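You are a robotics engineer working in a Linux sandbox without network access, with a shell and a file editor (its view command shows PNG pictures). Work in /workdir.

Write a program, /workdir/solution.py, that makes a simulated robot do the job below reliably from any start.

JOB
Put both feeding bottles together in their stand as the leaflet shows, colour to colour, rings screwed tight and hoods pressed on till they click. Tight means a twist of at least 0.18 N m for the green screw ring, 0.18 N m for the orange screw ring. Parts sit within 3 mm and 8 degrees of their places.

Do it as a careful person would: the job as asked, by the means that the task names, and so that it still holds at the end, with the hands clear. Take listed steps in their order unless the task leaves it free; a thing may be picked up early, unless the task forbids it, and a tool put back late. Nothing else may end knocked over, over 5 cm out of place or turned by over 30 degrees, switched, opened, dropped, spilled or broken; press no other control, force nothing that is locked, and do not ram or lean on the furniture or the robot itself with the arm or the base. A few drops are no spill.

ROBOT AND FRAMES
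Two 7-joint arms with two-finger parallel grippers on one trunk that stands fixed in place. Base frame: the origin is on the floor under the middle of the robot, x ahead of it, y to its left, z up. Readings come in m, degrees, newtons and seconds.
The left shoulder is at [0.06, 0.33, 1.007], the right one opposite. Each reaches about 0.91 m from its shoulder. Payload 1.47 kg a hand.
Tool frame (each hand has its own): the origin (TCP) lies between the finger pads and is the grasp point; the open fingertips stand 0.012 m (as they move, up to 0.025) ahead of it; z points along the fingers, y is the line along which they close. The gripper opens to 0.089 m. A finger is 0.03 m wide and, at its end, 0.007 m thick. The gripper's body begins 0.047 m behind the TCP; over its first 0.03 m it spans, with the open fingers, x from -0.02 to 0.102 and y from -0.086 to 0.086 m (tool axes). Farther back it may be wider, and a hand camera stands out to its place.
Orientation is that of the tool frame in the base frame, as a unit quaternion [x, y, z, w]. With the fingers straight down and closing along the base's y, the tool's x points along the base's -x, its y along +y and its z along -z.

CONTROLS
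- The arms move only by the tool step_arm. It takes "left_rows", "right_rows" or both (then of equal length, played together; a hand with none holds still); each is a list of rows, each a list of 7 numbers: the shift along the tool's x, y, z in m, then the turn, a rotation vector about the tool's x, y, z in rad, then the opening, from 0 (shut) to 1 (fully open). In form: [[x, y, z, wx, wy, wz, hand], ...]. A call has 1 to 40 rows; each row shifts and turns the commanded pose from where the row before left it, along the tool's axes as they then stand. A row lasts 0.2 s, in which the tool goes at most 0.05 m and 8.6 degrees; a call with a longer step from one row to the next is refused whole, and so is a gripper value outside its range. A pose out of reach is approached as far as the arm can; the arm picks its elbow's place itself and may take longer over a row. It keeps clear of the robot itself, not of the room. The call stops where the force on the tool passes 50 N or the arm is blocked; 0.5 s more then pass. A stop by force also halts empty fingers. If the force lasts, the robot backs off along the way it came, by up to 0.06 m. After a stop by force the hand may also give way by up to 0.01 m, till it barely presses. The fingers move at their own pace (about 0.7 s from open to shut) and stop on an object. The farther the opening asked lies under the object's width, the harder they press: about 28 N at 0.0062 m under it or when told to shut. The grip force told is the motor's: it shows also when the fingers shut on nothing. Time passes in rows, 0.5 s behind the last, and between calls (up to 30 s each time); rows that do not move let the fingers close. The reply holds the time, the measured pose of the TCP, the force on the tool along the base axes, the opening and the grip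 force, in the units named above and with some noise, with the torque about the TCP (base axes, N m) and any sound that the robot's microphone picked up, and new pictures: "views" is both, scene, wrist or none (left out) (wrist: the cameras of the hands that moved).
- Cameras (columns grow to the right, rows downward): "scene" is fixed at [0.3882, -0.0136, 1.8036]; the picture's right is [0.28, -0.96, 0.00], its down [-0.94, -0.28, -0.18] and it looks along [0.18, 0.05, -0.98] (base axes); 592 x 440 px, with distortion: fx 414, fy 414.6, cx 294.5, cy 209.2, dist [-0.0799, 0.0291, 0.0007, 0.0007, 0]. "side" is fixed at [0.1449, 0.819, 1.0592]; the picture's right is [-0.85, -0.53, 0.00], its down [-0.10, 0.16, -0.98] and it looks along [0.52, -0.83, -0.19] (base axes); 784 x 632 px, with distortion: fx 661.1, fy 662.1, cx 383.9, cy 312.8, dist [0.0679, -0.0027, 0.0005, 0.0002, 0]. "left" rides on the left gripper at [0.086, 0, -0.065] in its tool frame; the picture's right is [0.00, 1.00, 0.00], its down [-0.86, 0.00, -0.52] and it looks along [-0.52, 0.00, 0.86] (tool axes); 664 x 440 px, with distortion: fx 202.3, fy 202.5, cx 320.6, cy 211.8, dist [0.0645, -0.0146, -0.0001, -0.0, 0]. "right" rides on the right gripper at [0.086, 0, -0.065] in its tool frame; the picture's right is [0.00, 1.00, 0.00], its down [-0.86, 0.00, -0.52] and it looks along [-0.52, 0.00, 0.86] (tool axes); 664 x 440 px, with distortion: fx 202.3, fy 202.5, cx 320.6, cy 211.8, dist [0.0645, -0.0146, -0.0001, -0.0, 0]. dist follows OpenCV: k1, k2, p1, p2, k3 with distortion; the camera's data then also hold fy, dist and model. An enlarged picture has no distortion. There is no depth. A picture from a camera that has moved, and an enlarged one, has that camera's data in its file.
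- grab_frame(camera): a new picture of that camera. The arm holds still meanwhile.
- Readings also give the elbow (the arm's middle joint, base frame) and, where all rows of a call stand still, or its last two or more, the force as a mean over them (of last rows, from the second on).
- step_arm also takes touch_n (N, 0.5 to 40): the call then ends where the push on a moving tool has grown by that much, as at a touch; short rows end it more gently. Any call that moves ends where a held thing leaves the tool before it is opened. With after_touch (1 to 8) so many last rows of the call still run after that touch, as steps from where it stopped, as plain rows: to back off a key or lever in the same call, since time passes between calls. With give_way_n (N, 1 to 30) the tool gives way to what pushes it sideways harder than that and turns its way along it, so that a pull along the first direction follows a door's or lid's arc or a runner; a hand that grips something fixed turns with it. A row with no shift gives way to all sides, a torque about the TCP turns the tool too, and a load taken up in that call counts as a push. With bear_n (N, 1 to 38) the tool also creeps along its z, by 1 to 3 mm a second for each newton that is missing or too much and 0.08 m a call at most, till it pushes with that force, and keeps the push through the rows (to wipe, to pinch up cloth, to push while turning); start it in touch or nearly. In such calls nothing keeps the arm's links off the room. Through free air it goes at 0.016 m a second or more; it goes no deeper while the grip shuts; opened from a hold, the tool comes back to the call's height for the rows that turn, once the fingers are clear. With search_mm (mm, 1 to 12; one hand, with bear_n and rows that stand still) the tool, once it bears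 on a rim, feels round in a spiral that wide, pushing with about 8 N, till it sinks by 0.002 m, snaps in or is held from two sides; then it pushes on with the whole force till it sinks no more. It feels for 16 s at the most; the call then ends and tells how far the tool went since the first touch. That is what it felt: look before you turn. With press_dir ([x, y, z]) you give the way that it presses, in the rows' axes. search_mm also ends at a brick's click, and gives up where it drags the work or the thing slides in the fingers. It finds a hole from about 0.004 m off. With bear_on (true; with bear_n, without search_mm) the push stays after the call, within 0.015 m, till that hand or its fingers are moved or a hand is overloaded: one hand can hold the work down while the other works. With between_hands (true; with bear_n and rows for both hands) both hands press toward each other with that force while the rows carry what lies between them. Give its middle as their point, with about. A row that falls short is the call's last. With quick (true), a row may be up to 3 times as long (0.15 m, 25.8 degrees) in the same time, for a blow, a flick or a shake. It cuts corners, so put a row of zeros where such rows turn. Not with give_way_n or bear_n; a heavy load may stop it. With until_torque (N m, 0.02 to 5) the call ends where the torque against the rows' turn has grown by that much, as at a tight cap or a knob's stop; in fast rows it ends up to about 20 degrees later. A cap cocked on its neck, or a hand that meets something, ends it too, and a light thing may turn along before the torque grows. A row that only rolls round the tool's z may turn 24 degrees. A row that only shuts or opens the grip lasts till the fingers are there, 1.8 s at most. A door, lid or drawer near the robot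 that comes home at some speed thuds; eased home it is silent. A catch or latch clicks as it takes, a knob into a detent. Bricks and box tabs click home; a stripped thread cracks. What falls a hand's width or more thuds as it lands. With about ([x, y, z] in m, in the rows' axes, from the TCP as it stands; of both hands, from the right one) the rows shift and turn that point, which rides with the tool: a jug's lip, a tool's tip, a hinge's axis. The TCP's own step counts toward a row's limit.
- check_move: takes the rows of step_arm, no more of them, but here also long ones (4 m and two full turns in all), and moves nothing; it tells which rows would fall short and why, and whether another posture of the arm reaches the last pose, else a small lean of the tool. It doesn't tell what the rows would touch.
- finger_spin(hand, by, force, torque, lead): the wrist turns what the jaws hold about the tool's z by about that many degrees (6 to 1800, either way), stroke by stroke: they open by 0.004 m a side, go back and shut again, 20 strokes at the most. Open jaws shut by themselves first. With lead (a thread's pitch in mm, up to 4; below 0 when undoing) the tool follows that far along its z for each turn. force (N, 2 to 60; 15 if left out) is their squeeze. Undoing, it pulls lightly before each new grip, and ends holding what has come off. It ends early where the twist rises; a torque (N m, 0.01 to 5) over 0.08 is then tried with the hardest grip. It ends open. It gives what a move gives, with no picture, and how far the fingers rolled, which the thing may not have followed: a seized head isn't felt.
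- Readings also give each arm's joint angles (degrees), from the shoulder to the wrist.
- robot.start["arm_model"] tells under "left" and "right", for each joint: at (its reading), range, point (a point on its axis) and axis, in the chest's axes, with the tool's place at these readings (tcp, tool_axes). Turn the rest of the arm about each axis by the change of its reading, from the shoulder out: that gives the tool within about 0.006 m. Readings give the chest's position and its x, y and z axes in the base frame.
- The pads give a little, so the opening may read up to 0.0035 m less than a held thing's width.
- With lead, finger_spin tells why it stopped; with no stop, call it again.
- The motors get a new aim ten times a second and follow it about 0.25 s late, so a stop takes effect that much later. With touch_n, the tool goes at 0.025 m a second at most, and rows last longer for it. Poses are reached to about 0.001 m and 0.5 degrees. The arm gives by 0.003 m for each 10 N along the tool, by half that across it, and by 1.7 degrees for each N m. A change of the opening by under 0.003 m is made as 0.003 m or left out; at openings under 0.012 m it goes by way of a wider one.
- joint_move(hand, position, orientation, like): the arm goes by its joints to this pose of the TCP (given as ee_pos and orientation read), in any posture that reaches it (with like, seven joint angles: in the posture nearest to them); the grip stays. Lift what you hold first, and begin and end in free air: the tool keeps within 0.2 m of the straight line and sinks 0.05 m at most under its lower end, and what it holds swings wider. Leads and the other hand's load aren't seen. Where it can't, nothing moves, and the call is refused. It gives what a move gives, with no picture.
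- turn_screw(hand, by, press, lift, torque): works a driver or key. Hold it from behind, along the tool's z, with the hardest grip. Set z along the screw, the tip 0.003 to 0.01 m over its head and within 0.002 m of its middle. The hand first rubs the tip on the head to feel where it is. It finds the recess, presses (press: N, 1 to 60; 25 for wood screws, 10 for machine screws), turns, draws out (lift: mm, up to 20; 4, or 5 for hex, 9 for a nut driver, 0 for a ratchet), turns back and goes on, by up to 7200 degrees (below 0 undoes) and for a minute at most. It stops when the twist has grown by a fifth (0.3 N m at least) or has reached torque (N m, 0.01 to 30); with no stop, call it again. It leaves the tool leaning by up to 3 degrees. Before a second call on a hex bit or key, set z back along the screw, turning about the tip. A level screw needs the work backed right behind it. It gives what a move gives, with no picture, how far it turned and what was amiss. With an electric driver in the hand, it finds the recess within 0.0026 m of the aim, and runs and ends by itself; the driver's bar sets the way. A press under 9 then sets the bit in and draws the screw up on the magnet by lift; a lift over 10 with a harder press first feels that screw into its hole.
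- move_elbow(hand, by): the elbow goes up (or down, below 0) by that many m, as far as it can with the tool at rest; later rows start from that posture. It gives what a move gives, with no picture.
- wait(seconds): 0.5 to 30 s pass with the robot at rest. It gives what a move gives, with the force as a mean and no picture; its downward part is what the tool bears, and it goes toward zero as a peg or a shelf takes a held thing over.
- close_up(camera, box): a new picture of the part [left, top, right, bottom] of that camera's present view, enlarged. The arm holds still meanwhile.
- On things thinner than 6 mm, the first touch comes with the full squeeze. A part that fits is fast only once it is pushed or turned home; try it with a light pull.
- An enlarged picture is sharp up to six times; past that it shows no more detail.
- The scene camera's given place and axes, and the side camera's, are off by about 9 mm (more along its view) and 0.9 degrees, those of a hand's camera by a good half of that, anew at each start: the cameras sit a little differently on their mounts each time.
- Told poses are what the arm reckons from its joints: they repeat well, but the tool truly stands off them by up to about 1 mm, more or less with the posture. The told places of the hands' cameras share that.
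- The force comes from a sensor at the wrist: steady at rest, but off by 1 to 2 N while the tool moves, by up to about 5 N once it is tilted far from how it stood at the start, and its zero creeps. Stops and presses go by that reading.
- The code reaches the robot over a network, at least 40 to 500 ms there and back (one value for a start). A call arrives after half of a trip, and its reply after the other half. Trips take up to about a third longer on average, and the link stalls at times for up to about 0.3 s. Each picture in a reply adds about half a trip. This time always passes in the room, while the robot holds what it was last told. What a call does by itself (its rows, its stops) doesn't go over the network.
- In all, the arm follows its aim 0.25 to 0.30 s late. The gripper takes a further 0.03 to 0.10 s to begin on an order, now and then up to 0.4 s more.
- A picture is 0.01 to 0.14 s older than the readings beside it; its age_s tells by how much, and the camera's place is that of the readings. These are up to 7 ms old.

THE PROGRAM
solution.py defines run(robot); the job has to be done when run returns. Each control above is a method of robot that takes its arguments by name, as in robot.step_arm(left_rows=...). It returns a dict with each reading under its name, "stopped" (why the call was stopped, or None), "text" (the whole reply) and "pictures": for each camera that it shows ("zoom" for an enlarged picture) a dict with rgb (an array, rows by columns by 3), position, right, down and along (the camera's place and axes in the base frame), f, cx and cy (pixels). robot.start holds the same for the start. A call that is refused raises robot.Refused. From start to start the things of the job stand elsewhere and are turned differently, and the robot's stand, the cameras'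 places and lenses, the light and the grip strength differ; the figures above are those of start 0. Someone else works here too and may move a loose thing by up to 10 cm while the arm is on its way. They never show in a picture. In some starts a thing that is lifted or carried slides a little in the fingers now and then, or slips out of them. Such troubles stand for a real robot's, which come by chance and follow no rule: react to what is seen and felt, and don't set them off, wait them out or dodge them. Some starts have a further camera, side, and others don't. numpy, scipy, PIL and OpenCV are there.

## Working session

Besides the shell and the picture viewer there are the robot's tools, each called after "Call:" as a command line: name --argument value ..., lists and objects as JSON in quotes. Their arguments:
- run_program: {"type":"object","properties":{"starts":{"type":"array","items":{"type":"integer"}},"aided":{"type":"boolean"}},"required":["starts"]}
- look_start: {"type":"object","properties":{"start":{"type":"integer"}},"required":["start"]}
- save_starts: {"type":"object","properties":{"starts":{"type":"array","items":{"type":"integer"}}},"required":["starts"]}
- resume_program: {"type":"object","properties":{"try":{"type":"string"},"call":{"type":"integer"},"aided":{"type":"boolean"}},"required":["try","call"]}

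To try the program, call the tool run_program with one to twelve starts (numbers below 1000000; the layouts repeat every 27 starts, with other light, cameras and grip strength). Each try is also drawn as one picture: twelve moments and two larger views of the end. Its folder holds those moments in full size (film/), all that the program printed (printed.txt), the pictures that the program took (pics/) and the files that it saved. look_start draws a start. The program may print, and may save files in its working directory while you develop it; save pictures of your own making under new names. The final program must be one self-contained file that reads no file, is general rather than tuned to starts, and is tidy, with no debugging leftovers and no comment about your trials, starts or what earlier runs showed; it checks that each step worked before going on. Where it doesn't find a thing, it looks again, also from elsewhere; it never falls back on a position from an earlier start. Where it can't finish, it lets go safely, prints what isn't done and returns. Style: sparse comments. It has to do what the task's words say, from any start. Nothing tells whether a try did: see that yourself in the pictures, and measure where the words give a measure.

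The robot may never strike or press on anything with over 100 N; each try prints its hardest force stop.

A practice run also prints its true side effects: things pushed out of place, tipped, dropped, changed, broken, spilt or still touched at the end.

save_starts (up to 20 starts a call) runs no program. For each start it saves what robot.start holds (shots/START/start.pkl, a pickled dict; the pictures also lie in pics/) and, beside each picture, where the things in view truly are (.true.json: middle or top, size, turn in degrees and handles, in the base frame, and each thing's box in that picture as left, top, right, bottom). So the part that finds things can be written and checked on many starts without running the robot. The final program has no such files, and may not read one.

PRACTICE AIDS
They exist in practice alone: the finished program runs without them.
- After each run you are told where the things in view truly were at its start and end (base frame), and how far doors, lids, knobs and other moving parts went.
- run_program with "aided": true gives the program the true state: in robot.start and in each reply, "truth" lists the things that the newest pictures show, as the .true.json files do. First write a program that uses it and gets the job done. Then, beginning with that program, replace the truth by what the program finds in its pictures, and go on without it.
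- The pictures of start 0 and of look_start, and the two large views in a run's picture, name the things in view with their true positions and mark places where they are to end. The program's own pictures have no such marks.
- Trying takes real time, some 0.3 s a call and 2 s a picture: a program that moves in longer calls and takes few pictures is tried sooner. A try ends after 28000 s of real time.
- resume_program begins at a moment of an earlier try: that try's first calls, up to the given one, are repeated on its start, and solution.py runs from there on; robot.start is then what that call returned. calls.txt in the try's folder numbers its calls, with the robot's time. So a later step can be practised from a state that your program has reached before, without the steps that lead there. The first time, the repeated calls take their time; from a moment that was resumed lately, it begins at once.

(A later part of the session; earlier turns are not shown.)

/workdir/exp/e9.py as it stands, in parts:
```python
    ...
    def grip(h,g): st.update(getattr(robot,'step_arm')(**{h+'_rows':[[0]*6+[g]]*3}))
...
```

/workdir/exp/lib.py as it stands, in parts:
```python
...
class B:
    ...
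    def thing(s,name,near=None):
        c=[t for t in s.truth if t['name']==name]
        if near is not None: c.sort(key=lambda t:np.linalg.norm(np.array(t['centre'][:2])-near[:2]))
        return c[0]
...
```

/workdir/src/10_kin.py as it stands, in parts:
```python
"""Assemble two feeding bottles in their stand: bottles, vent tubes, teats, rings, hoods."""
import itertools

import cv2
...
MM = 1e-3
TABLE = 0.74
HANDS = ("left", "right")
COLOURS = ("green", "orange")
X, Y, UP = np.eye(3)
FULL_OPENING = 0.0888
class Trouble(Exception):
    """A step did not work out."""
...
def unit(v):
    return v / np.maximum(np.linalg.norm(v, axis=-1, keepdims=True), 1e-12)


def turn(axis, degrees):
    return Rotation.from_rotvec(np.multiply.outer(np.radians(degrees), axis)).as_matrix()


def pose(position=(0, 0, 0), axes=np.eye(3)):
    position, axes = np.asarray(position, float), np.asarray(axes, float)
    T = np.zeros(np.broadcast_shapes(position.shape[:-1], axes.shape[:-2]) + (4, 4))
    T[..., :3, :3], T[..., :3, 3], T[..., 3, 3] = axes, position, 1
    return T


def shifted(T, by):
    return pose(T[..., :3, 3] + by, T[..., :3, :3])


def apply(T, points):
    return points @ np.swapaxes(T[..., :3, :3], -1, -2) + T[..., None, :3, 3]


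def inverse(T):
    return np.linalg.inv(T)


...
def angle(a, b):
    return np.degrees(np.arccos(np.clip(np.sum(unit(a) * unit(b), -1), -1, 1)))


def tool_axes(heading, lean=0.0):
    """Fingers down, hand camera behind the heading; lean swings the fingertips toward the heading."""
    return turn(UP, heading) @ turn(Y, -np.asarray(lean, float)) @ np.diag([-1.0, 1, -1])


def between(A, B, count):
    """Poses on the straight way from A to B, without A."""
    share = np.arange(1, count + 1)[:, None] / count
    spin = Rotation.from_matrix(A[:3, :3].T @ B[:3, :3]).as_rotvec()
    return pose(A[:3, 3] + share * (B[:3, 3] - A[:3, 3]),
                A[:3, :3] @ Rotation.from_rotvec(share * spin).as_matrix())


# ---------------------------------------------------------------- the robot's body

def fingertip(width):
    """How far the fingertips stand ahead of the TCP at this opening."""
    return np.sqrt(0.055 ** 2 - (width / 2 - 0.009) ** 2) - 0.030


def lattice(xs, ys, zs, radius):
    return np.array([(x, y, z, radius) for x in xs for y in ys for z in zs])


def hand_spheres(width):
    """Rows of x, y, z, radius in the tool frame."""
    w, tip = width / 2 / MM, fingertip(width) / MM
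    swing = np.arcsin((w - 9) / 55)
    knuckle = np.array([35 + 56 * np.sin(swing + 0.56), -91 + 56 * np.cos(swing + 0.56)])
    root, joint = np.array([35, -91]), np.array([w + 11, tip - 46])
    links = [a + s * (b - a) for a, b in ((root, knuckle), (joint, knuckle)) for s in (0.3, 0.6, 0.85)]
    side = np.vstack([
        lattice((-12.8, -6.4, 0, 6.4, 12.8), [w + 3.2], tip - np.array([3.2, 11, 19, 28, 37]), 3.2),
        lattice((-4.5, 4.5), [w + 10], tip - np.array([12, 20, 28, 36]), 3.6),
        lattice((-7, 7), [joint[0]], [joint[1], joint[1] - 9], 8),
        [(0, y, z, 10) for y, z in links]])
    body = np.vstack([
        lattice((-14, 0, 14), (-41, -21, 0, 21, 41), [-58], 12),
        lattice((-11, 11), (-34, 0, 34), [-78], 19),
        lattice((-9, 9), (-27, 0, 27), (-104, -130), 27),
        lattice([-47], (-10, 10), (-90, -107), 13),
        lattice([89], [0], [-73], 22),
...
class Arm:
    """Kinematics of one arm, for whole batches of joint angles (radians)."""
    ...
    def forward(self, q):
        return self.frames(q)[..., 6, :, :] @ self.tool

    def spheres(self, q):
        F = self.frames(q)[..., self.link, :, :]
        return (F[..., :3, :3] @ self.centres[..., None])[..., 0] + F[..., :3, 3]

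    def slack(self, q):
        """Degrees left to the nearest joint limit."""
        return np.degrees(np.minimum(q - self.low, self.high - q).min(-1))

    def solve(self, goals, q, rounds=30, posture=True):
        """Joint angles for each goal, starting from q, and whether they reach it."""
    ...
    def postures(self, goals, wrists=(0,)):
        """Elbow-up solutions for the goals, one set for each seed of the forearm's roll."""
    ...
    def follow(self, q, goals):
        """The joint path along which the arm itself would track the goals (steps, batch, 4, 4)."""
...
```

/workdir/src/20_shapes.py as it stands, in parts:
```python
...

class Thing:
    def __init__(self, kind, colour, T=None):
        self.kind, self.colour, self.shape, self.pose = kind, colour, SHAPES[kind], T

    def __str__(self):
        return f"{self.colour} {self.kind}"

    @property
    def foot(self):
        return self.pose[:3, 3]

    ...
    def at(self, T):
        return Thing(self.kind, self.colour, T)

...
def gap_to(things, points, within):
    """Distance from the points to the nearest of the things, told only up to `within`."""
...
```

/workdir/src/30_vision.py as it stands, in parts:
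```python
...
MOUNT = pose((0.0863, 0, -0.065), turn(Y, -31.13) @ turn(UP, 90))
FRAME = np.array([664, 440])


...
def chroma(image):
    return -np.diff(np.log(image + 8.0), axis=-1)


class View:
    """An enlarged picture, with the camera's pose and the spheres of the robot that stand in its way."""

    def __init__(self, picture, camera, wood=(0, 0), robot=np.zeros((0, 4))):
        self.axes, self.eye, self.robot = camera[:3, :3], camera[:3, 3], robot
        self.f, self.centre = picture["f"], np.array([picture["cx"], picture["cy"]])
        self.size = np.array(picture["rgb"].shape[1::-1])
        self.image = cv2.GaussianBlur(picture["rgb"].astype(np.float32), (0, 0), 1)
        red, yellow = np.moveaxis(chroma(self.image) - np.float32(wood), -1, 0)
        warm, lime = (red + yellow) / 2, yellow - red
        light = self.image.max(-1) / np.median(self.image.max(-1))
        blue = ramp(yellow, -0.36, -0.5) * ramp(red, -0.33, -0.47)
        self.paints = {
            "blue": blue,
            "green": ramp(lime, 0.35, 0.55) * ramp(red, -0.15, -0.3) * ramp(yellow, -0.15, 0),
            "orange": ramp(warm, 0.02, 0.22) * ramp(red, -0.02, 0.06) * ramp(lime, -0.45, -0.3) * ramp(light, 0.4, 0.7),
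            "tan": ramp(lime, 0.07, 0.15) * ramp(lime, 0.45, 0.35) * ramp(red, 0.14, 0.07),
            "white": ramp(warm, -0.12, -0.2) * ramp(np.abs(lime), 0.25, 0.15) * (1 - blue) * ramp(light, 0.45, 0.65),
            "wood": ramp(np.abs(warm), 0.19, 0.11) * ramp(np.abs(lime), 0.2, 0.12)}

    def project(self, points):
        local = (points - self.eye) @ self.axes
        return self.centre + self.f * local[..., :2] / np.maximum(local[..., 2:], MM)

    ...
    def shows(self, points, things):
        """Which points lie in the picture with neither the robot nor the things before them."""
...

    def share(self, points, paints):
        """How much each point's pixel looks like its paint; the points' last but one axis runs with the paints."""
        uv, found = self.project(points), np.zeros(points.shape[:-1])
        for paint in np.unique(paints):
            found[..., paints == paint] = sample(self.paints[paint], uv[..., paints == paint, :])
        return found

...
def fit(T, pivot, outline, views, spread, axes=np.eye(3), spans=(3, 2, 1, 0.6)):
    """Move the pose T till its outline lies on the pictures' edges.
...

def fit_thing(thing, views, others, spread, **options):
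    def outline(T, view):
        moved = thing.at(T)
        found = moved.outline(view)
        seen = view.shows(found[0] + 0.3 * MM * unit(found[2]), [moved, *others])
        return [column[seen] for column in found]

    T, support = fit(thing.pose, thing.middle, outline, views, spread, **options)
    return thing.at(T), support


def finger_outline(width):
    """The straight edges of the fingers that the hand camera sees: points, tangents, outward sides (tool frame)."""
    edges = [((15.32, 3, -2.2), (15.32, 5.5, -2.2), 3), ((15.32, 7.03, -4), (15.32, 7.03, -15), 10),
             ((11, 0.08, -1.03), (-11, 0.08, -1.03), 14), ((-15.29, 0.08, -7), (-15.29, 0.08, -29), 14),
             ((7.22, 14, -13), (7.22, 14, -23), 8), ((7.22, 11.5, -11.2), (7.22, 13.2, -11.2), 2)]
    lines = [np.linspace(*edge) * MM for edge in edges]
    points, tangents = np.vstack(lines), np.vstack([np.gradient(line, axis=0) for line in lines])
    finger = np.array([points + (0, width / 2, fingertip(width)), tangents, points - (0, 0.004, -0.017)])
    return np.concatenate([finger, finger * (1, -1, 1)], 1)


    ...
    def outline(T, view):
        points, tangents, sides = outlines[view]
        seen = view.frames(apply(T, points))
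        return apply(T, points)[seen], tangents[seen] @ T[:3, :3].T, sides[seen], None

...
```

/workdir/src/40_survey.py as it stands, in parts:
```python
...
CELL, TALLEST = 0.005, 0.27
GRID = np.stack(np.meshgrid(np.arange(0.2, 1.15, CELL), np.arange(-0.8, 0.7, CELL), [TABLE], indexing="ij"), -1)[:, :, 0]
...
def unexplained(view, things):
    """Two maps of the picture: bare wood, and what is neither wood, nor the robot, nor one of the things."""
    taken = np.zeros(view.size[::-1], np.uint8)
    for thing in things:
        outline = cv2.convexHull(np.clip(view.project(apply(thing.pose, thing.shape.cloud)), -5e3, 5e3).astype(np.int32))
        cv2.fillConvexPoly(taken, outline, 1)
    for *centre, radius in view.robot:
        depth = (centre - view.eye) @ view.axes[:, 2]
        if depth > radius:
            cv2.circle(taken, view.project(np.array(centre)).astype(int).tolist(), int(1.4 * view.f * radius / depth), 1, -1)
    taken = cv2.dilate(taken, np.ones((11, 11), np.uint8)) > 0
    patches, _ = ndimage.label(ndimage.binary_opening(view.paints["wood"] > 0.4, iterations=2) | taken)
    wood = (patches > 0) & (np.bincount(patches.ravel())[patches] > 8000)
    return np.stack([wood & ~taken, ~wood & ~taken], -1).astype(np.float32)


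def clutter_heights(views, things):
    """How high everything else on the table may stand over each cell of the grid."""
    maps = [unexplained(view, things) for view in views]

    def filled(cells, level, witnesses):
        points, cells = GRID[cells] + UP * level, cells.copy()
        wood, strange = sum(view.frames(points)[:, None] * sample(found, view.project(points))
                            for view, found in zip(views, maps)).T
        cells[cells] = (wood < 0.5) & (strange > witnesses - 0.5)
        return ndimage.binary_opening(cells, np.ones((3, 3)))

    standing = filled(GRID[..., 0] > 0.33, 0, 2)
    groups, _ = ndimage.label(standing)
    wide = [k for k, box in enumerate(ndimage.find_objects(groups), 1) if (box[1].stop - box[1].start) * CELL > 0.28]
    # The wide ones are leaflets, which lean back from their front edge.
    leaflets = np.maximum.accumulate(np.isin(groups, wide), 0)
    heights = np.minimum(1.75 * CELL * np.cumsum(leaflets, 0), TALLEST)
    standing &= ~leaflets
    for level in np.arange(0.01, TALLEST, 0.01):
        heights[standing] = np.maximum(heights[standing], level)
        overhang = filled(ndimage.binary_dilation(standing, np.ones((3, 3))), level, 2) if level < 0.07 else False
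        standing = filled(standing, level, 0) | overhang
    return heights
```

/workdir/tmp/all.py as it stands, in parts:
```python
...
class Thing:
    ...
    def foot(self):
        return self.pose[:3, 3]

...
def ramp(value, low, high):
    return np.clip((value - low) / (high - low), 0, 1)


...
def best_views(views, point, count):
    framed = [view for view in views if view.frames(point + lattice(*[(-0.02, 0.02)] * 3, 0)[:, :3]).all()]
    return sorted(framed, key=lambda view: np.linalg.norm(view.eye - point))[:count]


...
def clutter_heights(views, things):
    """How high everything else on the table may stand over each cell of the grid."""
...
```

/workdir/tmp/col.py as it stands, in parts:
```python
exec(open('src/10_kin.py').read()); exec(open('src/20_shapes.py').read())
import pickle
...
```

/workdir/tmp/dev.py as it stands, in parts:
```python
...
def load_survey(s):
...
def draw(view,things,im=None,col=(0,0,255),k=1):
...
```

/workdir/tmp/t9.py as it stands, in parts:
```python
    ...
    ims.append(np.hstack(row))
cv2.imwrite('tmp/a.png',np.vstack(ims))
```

```bash
cd /workdir && python - <<'EOF'
p='src/10_kin.py'; s=open(p).read()
s=s.replace('''def lattice(xs, ys, zs, radius):
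    return np.array([(x, y, z, radius) for x in xs for y in ys for z in zs])
''','''def lattice(xs, ys, zs, radius):
    return np.array([(x, y, z, radius) for x in xs for y in ys for z in zs])


def with_radii(centres, radii):
    return np.concatenate([centres, np.broadcast_to(radii, centres.shape[:-1])[..., None]], -1)


def carried(T, spheres):
    return with_radii(apply(T, spheres[:, :3]), spheres[:, 3])


def apart(spheres, others):
    """The least gap between each set of spheres and the others."""
    flat = spheres.reshape(-1, 4)
    gaps = (cdist(flat[:, :3], others[:, :3]) - others[:, 3]).min(1) - flat[:, 3]
    return gaps.reshape(spheres.shape[:-1]).min(-1)


TRUNK = np.vstack([lattice([0.06], (-0.33, 0.33), (0.7, 0.8, 0.9), 0.08), lattice([0], [0], (0.05, 0.35), 0.22)])
''')
s=s.replace("""        return (F[..., :3, :3] @ self.centres[..., None])[..., 0] + F[..., :3, 3]
""","""        return with_radii((F[..., :3, :3] @ self.centres[..., None])[..., 0] + F[..., :3, 3], self.radii)

    def stretch(self, tools):
        \"\"\"How far the wrist is from the shoulder at these joint angles' tool poses, at the least.\"\"\"
        return np.linalg.norm(tools[..., :3, 3] - 0.247 * tools[..., :3, 2] - self.shoulder, axis=-1) - 0.076
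""")
s=s.replace("at these joint angles' tool poses, at the least","with the tool in these poses, at the least")
open(p,'w').write(s)

p='src/30_vision.py'; s=open(p).read()
old=s[s.index("class View:"):s.index("    def project(self, points):")]
paints=old[old.index("        self.image ="):]
s=s.replace(old,'''class Sight:
    """A pinhole camera with the picture's lens data, and the spheres of the robot that stand in its way."""

    def __init__(self, picture, camera, robot):
        self.axes, self.eye, self.robot = camera[:3, :3], camera[:3, 3], robot
        self.f, self.centre = picture["f"], np.array([picture["cx"], picture["cy"]])
        self.size = np.array(picture["rgb"].shape[1::-1])

''')
s=s.replace("    def share(self, points, paints):",'''
class View(Sight):
    """An enlarged picture, with its colours sorted into paints by how they differ from the table's wood."""

    def __init__(self, picture, camera, wood=(0, 0), robot=np.zeros((0, 4))):
        super().__init__(picture, camera, robot)
'''+paints+"    def share(self, points, paints):")
s=s.replace("FRAME = np.array([664, 440])\n","")
old=s[s.index("def fit_thing("):s.index("def finger_outline")]
s=s.replace(old,'''def visible_outline(thing, sight, others):
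    found = thing.outline(sight)
    seen = sight.shows(found[0] + 0.3 * MM * unit(found[2]), [thing, *others])
    return [column[seen] for column in found]


def fit_thing(thing, views, others, spread, **options):
    T, support = fit(thing.pose, thing.middle, lambda T, view: visible_outline(thing.at(T), view, others),
                     views, spread, **options)
    return thing.at(T), support


''')
open(p,'w').write(s)
p='src/40_survey.py'; s=open(p).read()
s=s.replace("for *centre, radius in view.robot:","for *centre, radius in np.vstack([view.robot, TRUNK]):")
s=s.replace("filled(GRID[..., 0] > 0.33, 0, 2)","filled(GRID[..., 0] > 0.3, 0, 2)")
open(p,'w').write(s)
EOF
cat > src/50_scene.py <<'EOF'


class Scene:
    """What is known of the table. A thing whose pose is None has yet to be found."""

    def __init__(self):
        self.rack, self.plate = Thing("rack", "white"), Thing("plate", "white")
        self.stacks = {colour: [Thing("socket", colour)] for colour in COLOURS}
        self.loose = [Thing(kind, PAINTS.get(kind, colour)) for kind in SEATS for colour in COLOURS]
        self.set_clutter(np.full(GRID.shape[:2], TALLEST))

    def things(self, *but):
        every = [self.rack, self.plate, *self.loose, *itertools.chain(*self.stacks.values())]
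        return [thing for thing in every if thing.pose is not None and thing not in but]

    def set_clutter(self, heights):
        free = np.arange(0, TALLEST + 0.13, 0.01) >= heights[..., None] + np.where(heights > 0, 0.005, 0)[..., None]
        self.field = ndimage.distance_transform_edt(free, sampling=(CELL, CELL, 0.01)) - CELL / 2

    def set_plate(self):
        green, orange = (stack[0].foot for stack in self.stacks.values())
        self.plate.pose = pose((green + orange) / 2, turn(UP, np.degrees(np.arctan2(*(orange - green)[1::-1]))))

    def room(self, spheres, but=(), enough=0.03):
        """The least gap between each set of spheres and all that stands on the table."""
        centres, radii = spheres[..., :3], spheres[..., 3]
        cells = np.moveaxis((centres - GRID[0, 0]) / (CELL, CELL, 0.01), -1, 0)
        clutter = ndimage.map_coordinates(self.field, cells, order=1, mode="nearest")
        return (np.minimum(clutter, gap_to(self.things(*but), centres, radii + enough)) - radii).min(-1)


def headroom(spheres):
    return (spheres[..., 2] - spheres[..., 3]).min(-1) - TABLE
EOF
python - <<'EOF'
p='/workdir/src/20_shapes.py'; s=open(p).read()
s=s.replace('''

class Thing:''','''PAINTS = {"vent tube": "blue", "teat": "tan"}
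# The leaflet's steps, each with the height over the table at which the part's foot comes to rest.
SEATS = {"bottle": 0.010, "vent tube": 0.068, "teat": 0.131, "screw ring": 0.1215, "hood": 0.131}
PITCH, THREAD = 4 * MM, 6 * MM


class Thing:''')
open(p,'w').write(s)
EOF
cat > src/60_rig.py <<'EOF'


# ---------------------------------------------------------------- moving the robot

class Hand:
    def __init__(self, start, name):
        self.name, self.side = name, 1 if name == "left" else -1
        self.arm, self.lens = Arm(start, name), start["pictures"][name]
        self.camera, self.wood = MOUNT, (0, 0)
        self.held = self.grip = None
        self.read(start)
        self.aim, self.order = self.pose, FULL_OPENING
        self.parking = self.posture((0.36, 0.45, 1.08), 0)

    def read(self, reply):
        position, quaternion, joints, self.force, self.torque, self.opening = (
            np.array(reply[f"{self.name}_{key}"])
            for key in ("ee_pos", "orientation", "joint angles", "wrist_force", "ft_torque", "opening"))
        self.pose, self.joints = pose(position, Rotation.from_quat(quaternion).as_matrix()), np.radians(joints)
        if self.held:
            self.held.pose = self.pose @ self.grip

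    def posture(self, position, tilt):
        """Joint angles for a place on the hand's own side, with the camera outward."""
        return self.arm.postures(pose(np.multiply(position, (1, self.side, 1)), tool_axes(180, -tilt))[None])[0][0]

    def spheres(self):
        """The gripper and its load, in the tool frame."""
        load = with_radii(apply(self.grip, self.held.shape.cloud), 2 * MM) if self.held else np.zeros((0, 4))
        return np.vstack([hand_spheres(self.opening), load])

    def body(self, q):
        return np.vstack([carried(self.arm.forward(q), self.spheres()), self.arm.spheres(q)])


class Rig:
    def __init__(self, robot, scene):
        self.robot, self.scene, self.sounds = robot, scene, []
        self.hands = [Hand(robot.start, name) for name in HANDS]

    def other(self, hand):
        return self.hands[hand is self.hands[0]]

    def call(self, control, **arguments):
        try:
            reply = getattr(self.robot, control)(**arguments)
        except self.robot.Refused as refusal:
            raise Trouble(f"{control} was refused: {refusal}") from None
        for hand in self.hands:
            if f"{hand.name}_ee_pos" in reply:
                hand.read(reply)
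        self.sounds.append(str(reply.get("heard")))
        return reply

    def play(self, hand, path, **options):
        """Lead the tool through the poses, one a row; tells why it stopped early, if it did."""
        path = np.concatenate([[hand.aim], path])
        steps = inverse(path[:-1]) @ path[1:]
        rows = np.column_stack([steps[:, :3, 3], Rotation.from_matrix(steps[:, :3, :3]).as_rotvec(),
                                np.full(len(steps), min(hand.order / FULL_OPENING, 1))])
        for first in range(0, len(rows), 40):
            stopped = self.call("step_arm", **{f"{hand.name}_rows": rows[first:first + 40].tolist()}, **options)["stopped"]
            if stopped:
                hand.aim = hand.pose
                if "left the tool" in stopped:
                    raise Trouble(stopped)
                return stopped
        hand.aim = path[-1]
        return None

    def slide(self, hand, goal, step=0.03, **options):
        """Move the tool straight through free air."""
        stopped = self.play(hand, line(hand.aim, goal, step), **options)
        if stopped or np.linalg.norm((hand.pose - goal)[:3, 3]) > 5 * MM:
            hand.aim = hand.pose
            raise Trouble(stopped or f"the {hand.name} hand fell short")
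        hand.aim = between(goal, hand.pose, 3)[0]

    def lower(self, hand, goal, slowly):
        """Go down toward the goal, the last stretch slowly; tells whether the tool met something."""
        above = shifted(goal, UP * min(slowly, (hand.aim - goal)[2, 3]))
        return bool(self.play(hand, np.concatenate([line(hand.aim, above, 4 * MM), line(above, goal, MM)]), touch_n=3.5))

    def jaws(self, hand, width):
        hand.order = width
        self.play(hand, [hand.aim] * 2)

    def clearance(self, hand, q):
        """How clear the arm, its gripper and its load are of everything else at these joint angles."""
        tool, links = carried(hand.arm.forward(q), hand.spheres()), hand.arm.spheres(q)[..., 3:, :]
        every, other = np.concatenate([tool, links], -2), self.other(hand)
        return np.min([self.scene.room(every, [hand.held]), 2 * headroom(every),
                       apart(every, np.vstack([other.body(other.joints), TRUNK])) - 0.01], 0)

    def route(self, hand, goal):
        """Joint angles to pass through on a clear way to the goal."""
        ends = np.array([hand.joints, goal])
        tools, snug = hand.arm.forward(ends), self.clearance(hand, ends)

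        @functools.cache
        def clear(a, b):
            q = np.linspace(nodes[a], nodes[b], 3 + int(np.abs(nodes[b] - nodes[a]).sum() / 0.05))
            way = np.linalg.norm(hand.arm.forward(q)[:, None, :3, 3] - tools[:, :3, 3], axis=-1)
            return np.all(self.clearance(hand, q) > np.minimum(0.025, (snug - MM + 0.15 * (way - 0.01)).min(1)))

        nodes, detours = [*ends, hand.parking, hand.posture((0.45, 0.2, 1.15), 0)], []
        for q, tool in zip(ends, tools):
            inward = unit((hand.arm.shoulder - tool[:3, 3]) * (1, 1, 0))
            offsets = lattice((0, 0.04, 0.12), [0], (0.04, 0.1, 0.2), 0)[:, :3] @ np.array([inward, Y, UP])
            raised, reached = hand.arm.solve(shifted(tool, offsets), q, 10, posture=False)
            detours.append([()] + [(len(nodes) + k,) for k in range(reached.sum())])
            nodes += list(raised[reached])
        ways = [(0, *leave, *via, *arrive, 1) for leave, arrive in itertools.product(*detours) for via in ((), (2,), (3,))]
        for way in sorted(ways, key=lambda way: 0.3 * len(way) + np.abs(np.diff([nodes[k] for k in way], axis=0)).sum()):
            if all(clear(a, b) for a, b in zip(way, way[1:])):
                return [q for a, b in zip(way, way[1:]) for q in np.linspace(
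                    nodes[a], nodes[b], 2 + int(np.abs(nodes[b] - nodes[a])[:6].max() / 1.3))[1:]]
        raise Trouble(f"the {hand.name} hand has no clear way")

    def travel(self, hand, goal):
        for q in self.route(hand, goal):
            T = hand.arm.forward(q)
            stopped = self.call("joint_move", hand=hand.name, position=T[:3, 3].tolist(), like=np.degrees(q).tolist(),
                                orientation=Rotation.from_matrix(T[:3, :3]).as_quat().tolist())["stopped"]
            hand.aim = hand.pose if stopped else T
            if stopped:
                raise Trouble(stopped)
        self.call("wait", seconds=0.5)

    def park(self, hand):
        if np.linalg.norm((hand.arm.forward(hand.parking) - hand.pose)[:3, 3]) > 0.02:
            self.travel(hand, hand.parking)

    def blinds(self, hand, tool):
        """The spheres of the robot that may hide things from the hand's camera."""
        other = self.other(hand)
        return np.vstack([carried(tool, hand_spheres(hand.opening)[:-4]), carried(other.pose, hand_spheres(other.opening))])

    def sight(self, hand, tool):
        return Sight(hand.lens, tool @ hand.camera, self.blinds(hand, tool))

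    def picture(self, hand, box):
        return self.call("close_up", camera=hand.name, box=[int(side) for side in box])["pictures"]["zoom"]

    def view(self, hand, box):
        picture = self.picture(hand, box)
        axes = Rotation.from_matrix(np.column_stack([picture[key] for key in ("right", "down", "along")]))
        hand.pose = pose(picture["position"], axes.as_matrix()) @ inverse(MOUNT)
        if hand.held:
            hand.held.pose = hand.pose @ hand.grip
        return View(picture, hand.pose @ hand.camera, hand.wood, self.blinds(hand, hand.pose))

    def look(self, hand, things, margin=0.012):
        """An enlarged picture of the things."""
        sight = self.sight(hand, hand.pose)
        points = np.vstack([apply(thing.pose, thing.shape.cloud) for thing in things])
        uv = np.clip(sight.project(points[:, None] + margin * np.vstack([sight.axes.T[:2], -sight.axes.T[:2]])), 0, sight.size)
        low, high = uv.min((0, 1)), uv.max((0, 1))
        half = sight.size / 2 * max(1 / 6, *(high - low) / sight.size)
        middle = np.clip((low + high) / 2, half, sight.size - half)
        return self.view(hand, [*middle - half, *middle + half])

    def calibrate(self, hand):
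        """Find how the camera truly sits on the gripper, and the colour of the table's wood."""
        for place in ((0.68, 0.14, 1.08), (0.62, 0.05, 1.08), (0.58, 0.2, 1.1)):
            self.travel(hand, hand.posture(place, 45))
            pictures, widths = [], []
            for width in (0.3 * FULL_OPENING, FULL_OPENING):
                self.jaws(hand, width)
                pictures.append(self.picture(hand, [170, 225, 470, 424]))
                widths.append(hand.opening)
            table = pictures[-1]["rgb"][:300].astype(np.float32)
            hand.wood = np.median(chroma(table)[table.max(-1) > 70], 0)
            hand.camera, support = calibrate(pictures, widths)
            if support > 0.85:
                return
        raise Trouble(f"the {hand.name} camera does not show the fingers clearly")
EOF
python - <<'EOF'
p='/workdir/src/10_kin.py'; s=open(p).read()
s=s.replace("import itertools\n","import functools\nimport itertools\n")
s=s.replace('''

# ---------------------------------------------------------------- the robot's body''','''

def line(A, B, step):
    degrees = np.degrees(Rotation.from_matrix(A[:3, :3].T @ B[:3, :3]).magnitude())
    return between(A, B, 1 + int(max(np.linalg.norm((B - A)[:3, 3]) / step, degrees / 7)))


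# ---------------------------------------------------------------- the robot's body''')
open(p,'w').write(s)
EOF
```

```text
(no output)
```

```bash
cd /workdir && cat > src/70_plan.py <<'EOF'


# ---------------------------------------------------------------- choosing grasps

# The width of the band that is gripped, how low over the part's foot the fingertips go, and the opening to ask for.
GRIPS = {"bottle": (0.054, 0.056, 0.046), "vent tube": (0.02, 0.0635, 0.009), "teat": (0.031, 0.0045, 0.024),
         "screw ring": (0.0546, 0.0025, 0.046), "hood": (0.0548, 0.004, 0.0485)}
TILTS = np.arange(-30, 91, 15)
ROLLS = pose(axes=turn(UP, np.arange(0, -360, -15)))
PAD, PLAY, RISE = 0.0153, 0.01, 0.13


def grip_poses(width, floor, tilts, inset=1):
    """Tool poses on a part, tilted from its axis (camera up), with the pads' lowest corner at the floor's height."""
    tilts = np.asarray(tilts, float)
    axes, side = tool_axes(0, -tilts), np.sign(tilts)
    corner = np.column_stack([-side * PAD, 0 * side, np.full(len(side), fingertip(width))])
    inward = np.column_stack([side * np.interp(abs(tilts), (0, 30), (PAD, 0.006)), 0 * side,
                              -np.interp(abs(tilts), (45, 90), (0.004, 0.012))])
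    offset = axes @ corner[..., None] + inset * (axes @ inward[..., None]) * np.array([[1], [1], [0]])
    return pose(floor * UP - offset[..., 0], axes)


def squeeze(room):
    return np.where(room < 2 * MM, np.inf, 40 * ramp(room, 12 * MM, 2 * MM) ** 2)


def posture_cost(rig, hand, q, but):
    arm, links = hand.arm, hand.arm.spheres(q)[..., 3:, :]
    room = np.min([rig.scene.room(links, but), headroom(links), apart(links, TRUNK)], 0)
    return (squeeze(room / 2) + 25 * ramp(arm.slack(q), 25, 0) ** 2 + 25 * ramp(np.degrees(q[..., 3]), 55, 25) ** 2
            + np.abs(q[..., [2, 4, 6]]) @ (2, 1, 1))


def rate(rig, hand, tools, width, rise, but):
    """The cost of coming straight down into each tool pose, and the joint angles from which that way begins."""
    shape, tools, arm = tools.shape[:-2], tools.reshape(-1, 4, 4), hand.arm
    lean = angle(tools[:, :3, 2], -UP)
    cost, joints = np.where((lean < 100) & (arm.stretch(tools) < 0.645), 0.15 * lean, np.inf), np.zeros((len(tools), 7))
    live = np.flatnonzero(np.isfinite(cost))
    if len(live):
        shut = carried(tools[live], hand_spheres(width))
        lifts = rise * np.linspace(0, 1, 9)[:, None, None] ** 1.7 * UP
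        swept = carried(shifted(tools[live], lifts), hand_spheres(width + PLAY))
        room = np.minimum(rig.scene.room(swept, but, 12 * MM).min(0), rig.scene.room(shut, but, 12 * MM))
        cost[live] += squeeze(room) + squeeze(4 * headroom(shut))
    live = np.flatnonzero(np.isfinite(cost))
    if len(live):
        tops, reached = arm.postures(shifted(tools[live], rise * UP), WRISTS)
        path, good = arm.follow(tops, shifted(np.tile(tools[live], (len(WRISTS), 1, 1)),
                                              rise * np.linspace(1, 0, 4)[:, None, None] * UP))
        strain = np.where(reached & good, posture_cost(rig, hand, path, but).max(0), np.inf).reshape(len(WRISTS), -1)
        cost[live] += strain.min(0)
        joints[live] = tops.reshape(len(WRISTS), -1, 7)[strain.argmin(0), np.arange(len(live))]
    return cost.reshape(shape), joints.reshape(*shape, 7)


WRISTS = (0, -100, 100)
Plan = collections.namedtuple("Plan", "cost hand grip joints")


def cheapest(rig, hand, grips, cost, joints):
    """The plan of least cost; after a setback chance has a say, so that the next try differs."""
    best = np.unravel_index(np.argmin(cost + rig.chance(cost.shape)), cost.shape)
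    return Plan(cost[best], hand, grips[best], joints[best])


def seat_pose(part, stack):
    return pose((*stack[min(1, len(stack) - 1)].foot[:2], TABLE + SEATS[part.kind]))


def drop_height(part, stack):
    """How far the part has to go down to its seat from just above the stack."""
    return max(thing.foot[2] + thing.shape.height for thing in stack) + 0.012 - TABLE - SEATS[part.kind]


def plan_pick(rig, hand, part, stack):
    """How to take the part so that the same hand can seat it on the stack, if one is given."""
    width, floor, _ = GRIPS[part.kind]
    grips = ROLLS[:, None] @ grip_poses(width, floor, TILTS)
    cost, joints = rate(rig, hand, part.pose @ grips, width, RISE, [part])
    if stack and np.isfinite(cost).any():
        usable = np.isfinite(cost).any(0)
        cost[:, usable] += rate(rig, hand, seat_pose(part, stack) @ grips[:, usable], width,
                                drop_height(part, stack), [part, *stack])[0].min(0)
    return cheapest(rig, hand, grips, cost, joints)


def plan_hold(rig, stack):
    """A side grasp on the bottle for one hand, and a stroke round the ring for the other that keeps clear of it."""
    bottle, ring = stack[1], stack[-1]
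    holds = ROLLS[:, None] @ np.concatenate([grip_poses(0.054, floor, (65, 75, 85)) for floor in (0.029, 0.037)])
    grips = ROLLS[:, None] @ grip_poses(GRIPS[ring.kind][0], -0.002, (-15, 0, 15, 30, 45))
    best = np.inf, None, None, 0
    for holder in rig.hands:
        screwer = rig.other(holder)
        hold_cost, hold_joints = rate(rig, holder, bottle.pose @ holds, 0.054, RISE + 0.02, stack)
        tools = shifted(pose(ring.foot) @ grips, -THREAD * UP)
        cost, joints = rate(rig, screwer, tools, GRIPS[ring.kind][0], RISE, stack)
        for steps in (6, 3):
            strokes = np.array([np.roll(tools, -k, 0) for k in range(steps + 1)])
            stroke_cost = np.max([np.roll(cost, -k, 0) for k in range(steps + 1)], 0) + 8 * (6 - steps)
            live = np.isfinite(stroke_cost)
            if not live.any():
                continue
            way = np.concatenate([shifted(strokes[0, live], RISE * np.array([2, 1])[:, None, None] / 3 * UP), strokes[:, live]])
            path, good = screwer.arm.follow(joints[live], way)
            stroke_cost = np.where(good, stroke_cost[live] + posture_cost(rig, screwer, path, stack).max(0) / 2, np.inf)
            jaws, links = carried(way, hand_spheres(GRIPS[ring.kind][0] + PLAY)), screwer.arm.spheres(path)
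            for flat in np.argsort(hold_cost, None)[:25]:
                hold = np.unravel_index(flat, hold_cost.shape)
                worth = np.flatnonzero(hold_cost[hold] + stroke_cost < best[0])
                if len(worth):
                    tool = bottle.pose @ holds[hold]
                    q = holder.arm.solve(tool[None], hold_joints[hold], 10, posture=False)[0][0]
                    fingers, arm = carried(tool, hand_spheres(0.054)), holder.arm.spheres(q)
                    room = np.min([apart(jaws[:, worth], fingers), apart(jaws[:, worth], arm) / 3,
                                   apart(links[:, worth], np.vstack([fingers, arm])) / 4], (0, 1))
                    total = hold_cost[hold] + stroke_cost[worth] + squeeze(room) + rig.chance(room.shape)
                    if total.min() < best[0]:
                        k = worth[total.argmin()]
                        best = (total.min(), Plan(hold_cost[hold], holder, holds[hold], hold_joints[hold]),
                                Plan(stroke_cost[k], screwer, grips[live][k], joints[live][k]), 15 * steps)
    if best[1] is None:
        raise Trouble(f"the two hands find no room at the {bottle}")
    return best[1:]
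EOF
python - <<'EOF'
p='/workdir/src/10_kin.py'; s=open(p).read()
s=s.replace("import functools\n","import collections\nimport functools\n")
open(p,'w').write(s)
p='/workdir/src/60_rig.py'; s=open(p).read()
s=s.replace('''        self.hands = [Hand(robot.start, name) for name in HANDS]
''','''        self.hands = [Hand(robot.start, name) for name in HANDS]
        self.setbacks, self.random = 0, np.random.default_rng(0)

    def chance(self, shape):
        return self.random.normal(0, 3 * self.setbacks, shape)
''')
open(p,'w').write(s)
EOF
cat > tmp/t11.py <<'EOF'
exec(open('tmp/dev.py').read())
class Fake:
    Refused=KeyError
def world(s):
    if s>=54:
        views,truth,cal,st=load_survey(s); P=[Thing(*p) for p in pickle.load(open(f'tmp/det{s}.pkl','rb'))]; H=clutter_heights(views,P)
    r=Fake(); r.start=pickle.load(open(f'shots/{s%27}/start.pkl','rb')); sc=Scene(); sc.set_clutter(H); rig=Rig(r,sc)
    for t in [sc.rack,sc.plate,*sc.loose,*[x[0] for x in sc.stacks.values()]]:
        p=next(p for p in P if str(p)==str(t)); P.remove(p); t.pose=p.pose
    for h in rig.hands: h.joints=h.parking; h.pose=h.arm.forward(h.joints)
    return rig,sc
def desc(p):
    z=p.grip[:3,2]; return '%s t%d c%.0f'%(p.hand.name[0],round(angle(z,-UP)*np.sign(p.grip[2,0]+1e-9)),p.cost)
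if __name__=='__main__':
  for s in map(int,sys.argv[1:]):
    rig,sc=world(s); t0=time.time(); out=[]
    for kind in SEATS:
        for col,stack in sc.stacks.items():
            C=[(plan_pick(rig,h,p,stack),p) for p in sc.loose if p.kind==kind and p.colour==PAINTS.get(kind,col) for h in rig.hands]
            pl,p=min(C,key=lambda c:c[0].cost); out.append(kind[0]+':'+desc(pl))
            p.pose=seat_pose(p,stack); sc.loose.remove(p); stack.append(p)
        if kind=='screw ring':
            for col,stack in sc.stacks.items():
                t1=time.time()
                try: a,b,n=plan_hold(rig,stack); out.append('[H %s S %s %d %.0fs]'%(desc(a),desc(b),n,time.time()-t1))
                except Trouble: out.append('[NOHOLD]')
    print(s,'%.0fs'%(time.time()-t0),' '.join(out),flush=True)
EOF
(python tmp/t11.py 54 55 56 57 58 59 & python tmp/t11.py 60 61 62 63 64 65; wait)
```

```text
54 5s b:r t15 c5 b:r t15 c5 v:r t45 c14 v:l t45 c39 t:l t0 c0 t:l t15 c5 s:l t0 c4 s:l t15 c5 [H r t85 c18 S l t15 c4 90 1s] [H l t85 c18 S r t15 c12 90 0s] h:l t15 c5 h:l t15 c5
60 9s b:r t0 c0 b:r t15 c5 v:l t75 c18 v:l t75 c22 t:l t0 c0 t:l t0 c0 s:l t0 c2 s:l t0 c2 [H r t85 c18 S l t0 c3 90 3s] [H r t85 c17 S l t0 c1 90 1s] h:r t15 c5 h:l t0 c0
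55 7s b:l t15 c5 b:r t15 c5 v:l t60 c14 v:l t-30 cinf t:l t0 c0 t:l t0 c1 s:l t0 c2 s:l t0 c2 [H r t85 c17 S l t0 c2 90 1s] [H r t85 c18 S l t0 c2 90 2s] h:l t0 c0 h:l t0 c0
61 6s b:r t15 c5 b:r t0 c0 v:l t60 c14 v:l t75 c19 t:l t15 c5 t:l t15 c6 s:r t15 c5 s:r t0 c2 [H l t65 c13 S r t30 c49 45 0s] [H l t85 c17 S r t0 c2 90 2s] h:r t15 c5 h:l t15 c5
62 5s b:r t0 c2 b:r t15 c5 v:l t75 c13 v:r t45 c13 t:l t15 c5 t:l t0 c0 s:l t45 c18 s:l t0 c2 [H l t85 c18 S r t15 c5 90 0s] [H r t85 c19 S l t15 c5 90 1s] h:r t15 c5 h:l t0 c1
56 8s b:r t0 c0 b:r t0 c0 v:l t75 c14 v:l t45 c17 t:l t0 c0 t:r t15 c12 s:r t0 c2 s:r t0 c2 [H r t85 c17 S l t0 c2 90 2s] [H l t85 c17 S r t0 c2 90 1s] h:r t0 c1 h:r t0 c0
63 9s b:r t0 c0 b:r t0 c0 v:l t60 c14 v:l t75 c15 t:l t0 c0 t:l t0 c2 s:l t0 c2 s:r t0 c2 [H r t85 c17 S l t0 c2 90 3s] [H l t85 c17 S r t0 c2 90 1s] h:r t0 c0 h:l t0 c0
57 8s b:l t0 c0 b:r t15 c5 v:l t75 c12 v:l t-30 cinf t:r t0 c0 t:l t-30 cinf s:l t0 c2 s:r t15 c5 [H r t75 c15 S l t0 c25 45 4s] [H r t85 c29 S l t30 c20 90 0s] h:r t0 c0 h:l t15 c5
64 6s b:l t15 c5 b:r t0 c0 v:r t75 c12 v:l t-30 cinf t:l t15 c5 t:r t0 c0 s:r t15 c5 s:r t0 c2 [H r t85 c19 S l t15 c16 90 1s] [H l t85 c18 S r t15 c5 90 1s] h:r t15 c5 h:r t15 c5
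58 7s b:l t15 c5 b:l t15 c6 v:l t-30 cinf v:l t-30 cinf t:l t0 c0 t:l t0 c1 s:l t0 c2 s:l t15 c5 [H r t85 c17 S l t15 c6 90 2s] [H l t75 c16 S r t30 c38 45 0s] h:l t0 c0 h:l t0 c0
65 6s b:l t0 c0 b:r t0 c4 v:l t60 c13 v:l t90 c59 t:l t0 c0 t:r t15 c5 s:l t0 c2 s:l t0 c2 [H r t75 c21 S l t0 c31 45 1s] [H l t85 c18 S r t15 c12 90 1s] h:r t30 c10 h:l t0 c1
59 6s b:r t15 c5 b:r t0 c0 v:l t90 c21 v:l t-30 cinf t:l t0 c0 t:l t0 c1 s:l t0 c2 s:r t0 c5 [H r t85 c17 S l t0 c2 90 1s] [H r t85 c17 S l t15 c11 90 1s] h:l t0 c0 h:l t0 c4
```

```bash
cd /workdir && cat > tmp/t12.py <<'EOF'
exec(open('tmp/t11.py').read().split("if __name__")[0])
ims=[]
for s in (55,57,58,59,64,65,54,56):
    rig,sc=world(s); views,truth,cal,st=load_survey(s)
    V=[p for p in sc.loose if p.kind=='vent tube']
    for p in V+([p for p in sc.loose if p.kind=='teat'] if s==57 else []):
        w,fl,_=GRIPS[p.kind]; grips=ROLLS[:,None]@grip_poses(w,fl,TILTS); T=p.pose@grips
        res=[]
        for play in (.01,.004):
            lifts=RISE*np.linspace(0,1,9)[:,None,None,None]**1.7*UP
            room=sc.room(carried(shifted(T,lifts),hand_spheres(w+play)),[p],.012).min(0); hr=headroom(carried(T,hand_spheres(w)))
            room=np.where((hr>.001)&(angle(T[...,:3,2],-UP)<80),room,-1); res.append(np.round(room.max(0)/MM).astype(int).clip(-9,12).tolist())
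        pk=[plan_pick(rig,h,p,None).cost for h in rig.hands]
        print(s,p.kind,np.round(p.middle,3).tolist(),'axis',p.axis,'room',res[0],max(res[1]),'pick',np.round(pk),'d',np.round([np.linalg.norm((p.middle-h.arm.shoulder)[:2]) for h in rig.hands],2))
    c=sc.rack.middle
    for v in best_views(views,c,2):
        im=draw(v,V+[sc.rack],k=2); u=(v.project(c)*2).astype(int); im=cv2.copyMakeBorder(im,400,400,400,400,0)
        im=im[u[1]+400-180:u[1]+400+180,u[0]+400-240:u[0]+400+240].copy(); cv2.putText(im,str(s),(5,20),0,.7,(0,255,255),2); ims.append(im)
cv2.imwrite('tmp/a.png',np.vstack([np.hstack(ims[i:i+4]) for i in range(0,len(ims),4)]))
EOF
python tmp/t12.py
```

```text
55 vent tube [0.763, 0.424, 0.754] axis [ 0.45 -0.85  0.28] room [-9, -9, -9, -9, -9, -9, -9, 11, 9] 12 pick [inf inf] d [0.71 1.03]
55 vent tube [0.663, 0.429, 0.754] axis [-0.82 -0.49  0.3 ] room [12, -9, -9, -9, 4, -5, 12, 12, 12] 12 pick [ 4. inf] d [0.61 0.97]
57 vent tube [0.854, 0.308, 0.754] axis [-0.87 -0.4   0.29] room [-9, -9, -9, -9, -9, -5, -1, 5, 6] 9 pick [inf inf] d [0.79 1.02]
57 vent tube [0.52, 0.206, 0.755] axis [0.88 0.4  0.26] room [5, -5, -9, -9, -9, 12, 12, 12, 12] 12 pick [1. 3.] d [0.48 0.71]
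57 teat [0.788, 0.059, 0.761] axis [-0.  0.  1.] room [12, 12, 12, 12, 12, 12, 1, -9, -9] 12 pick [5. 8.] d [0.78 0.83]
57 teat [0.53, -0.262, 0.761] axis [-0.  0.  1.] room [12, 12, 12, 12, 12, 12, 12, -9, -9] 12 pick [3. 0.] d [0.76 0.48]
58 vent tube [0.71, 0.42, 0.752] axis [-0.62 -0.73  0.29] room [-9, -9, -9, -9, -9, -9, -6, -3, -1] 1 pick [inf inf] d [0.66 0.99]
58 vent tube [0.675, 0.329, 0.753] axis [-0.6  -0.76  0.26] room [-9, -9, -9, -9, -9, -7, -4, -3, -1] -2 pick [inf inf] d [0.61 0.9 ]
59 vent tube [0.712, 0.185, 0.756] axis [-0.1   0.96  0.28] room [-9, -9, -9, -9, -9, -9, -4, 0, 1] 1 pick [inf inf] d [0.67 0.83]
59 vent tube [0.743, 0.386, 0.754] axis [0.94 0.19 0.28] room [12, 12, -9, -9, 12, 12, 12, 12, 12] 12 pick [ 3. inf] d [0.68 0.99]
64 vent tube [0.457, 0.118, 0.754] axis [0.18 0.94 0.29] room [12, 12, -9, -9, 12, 12, 12, 12, 12] 12 pick [2. 1.] d [0.45 0.6 ]
64 vent tube [0.77, 0.139, 0.758] axis [-0.99  0.14  0.1 ] room [-9, -9, -9, -9, -9, -9, -9, -8, -8] -9 pick [inf inf] d [0.74 0.85]
65 vent tube [0.748, 0.368, 0.754] axis [-0.33 -0.9   0.29] room [-9, -9, -9, -9, -9, -7, -1, 4, 10] 12 pick [41. inf] d [0.69 0.98]
65 vent tube [0.564, 0.011, 0.753] axis [-0.46 -0.83  0.32] room [12, 9, -9, -9, 10, 12, 12, 12, 12] 12 pick [2. 4.] d [0.6  0.61]
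54 vent tube [0.819, 0.336, 0.755] axis [-0.89  0.39  0.25] room [-9, -8, -9, -9, -9, 5, 4, 5, 7] 9 pick [32. inf] d [0.76 1.01]
54 vent tube [0.561, 0.277, 0.754] axis [-0.94  0.25  0.24] room [12, 12, -9, -9, -9, 12, 12, 12, 12] 12 pick [6. 5.] d [0.5  0.79]
56 vent tube [0.56, 0.205, 0.755] axis [0.96 0.12 0.27] room [-9, -9, -9, -9, -9, 10, 10, 9, 11] 12 pick [7. 6.] d [0.52 0.73]
56 vent tube [0.672, 0.216, 0.755] axis [-0.36  0.9   0.26] room [12, 12, -9, -9, -9, 12, 12, 12, 12] 12 pick [ 2. inf] d [0.62 0.82]
```

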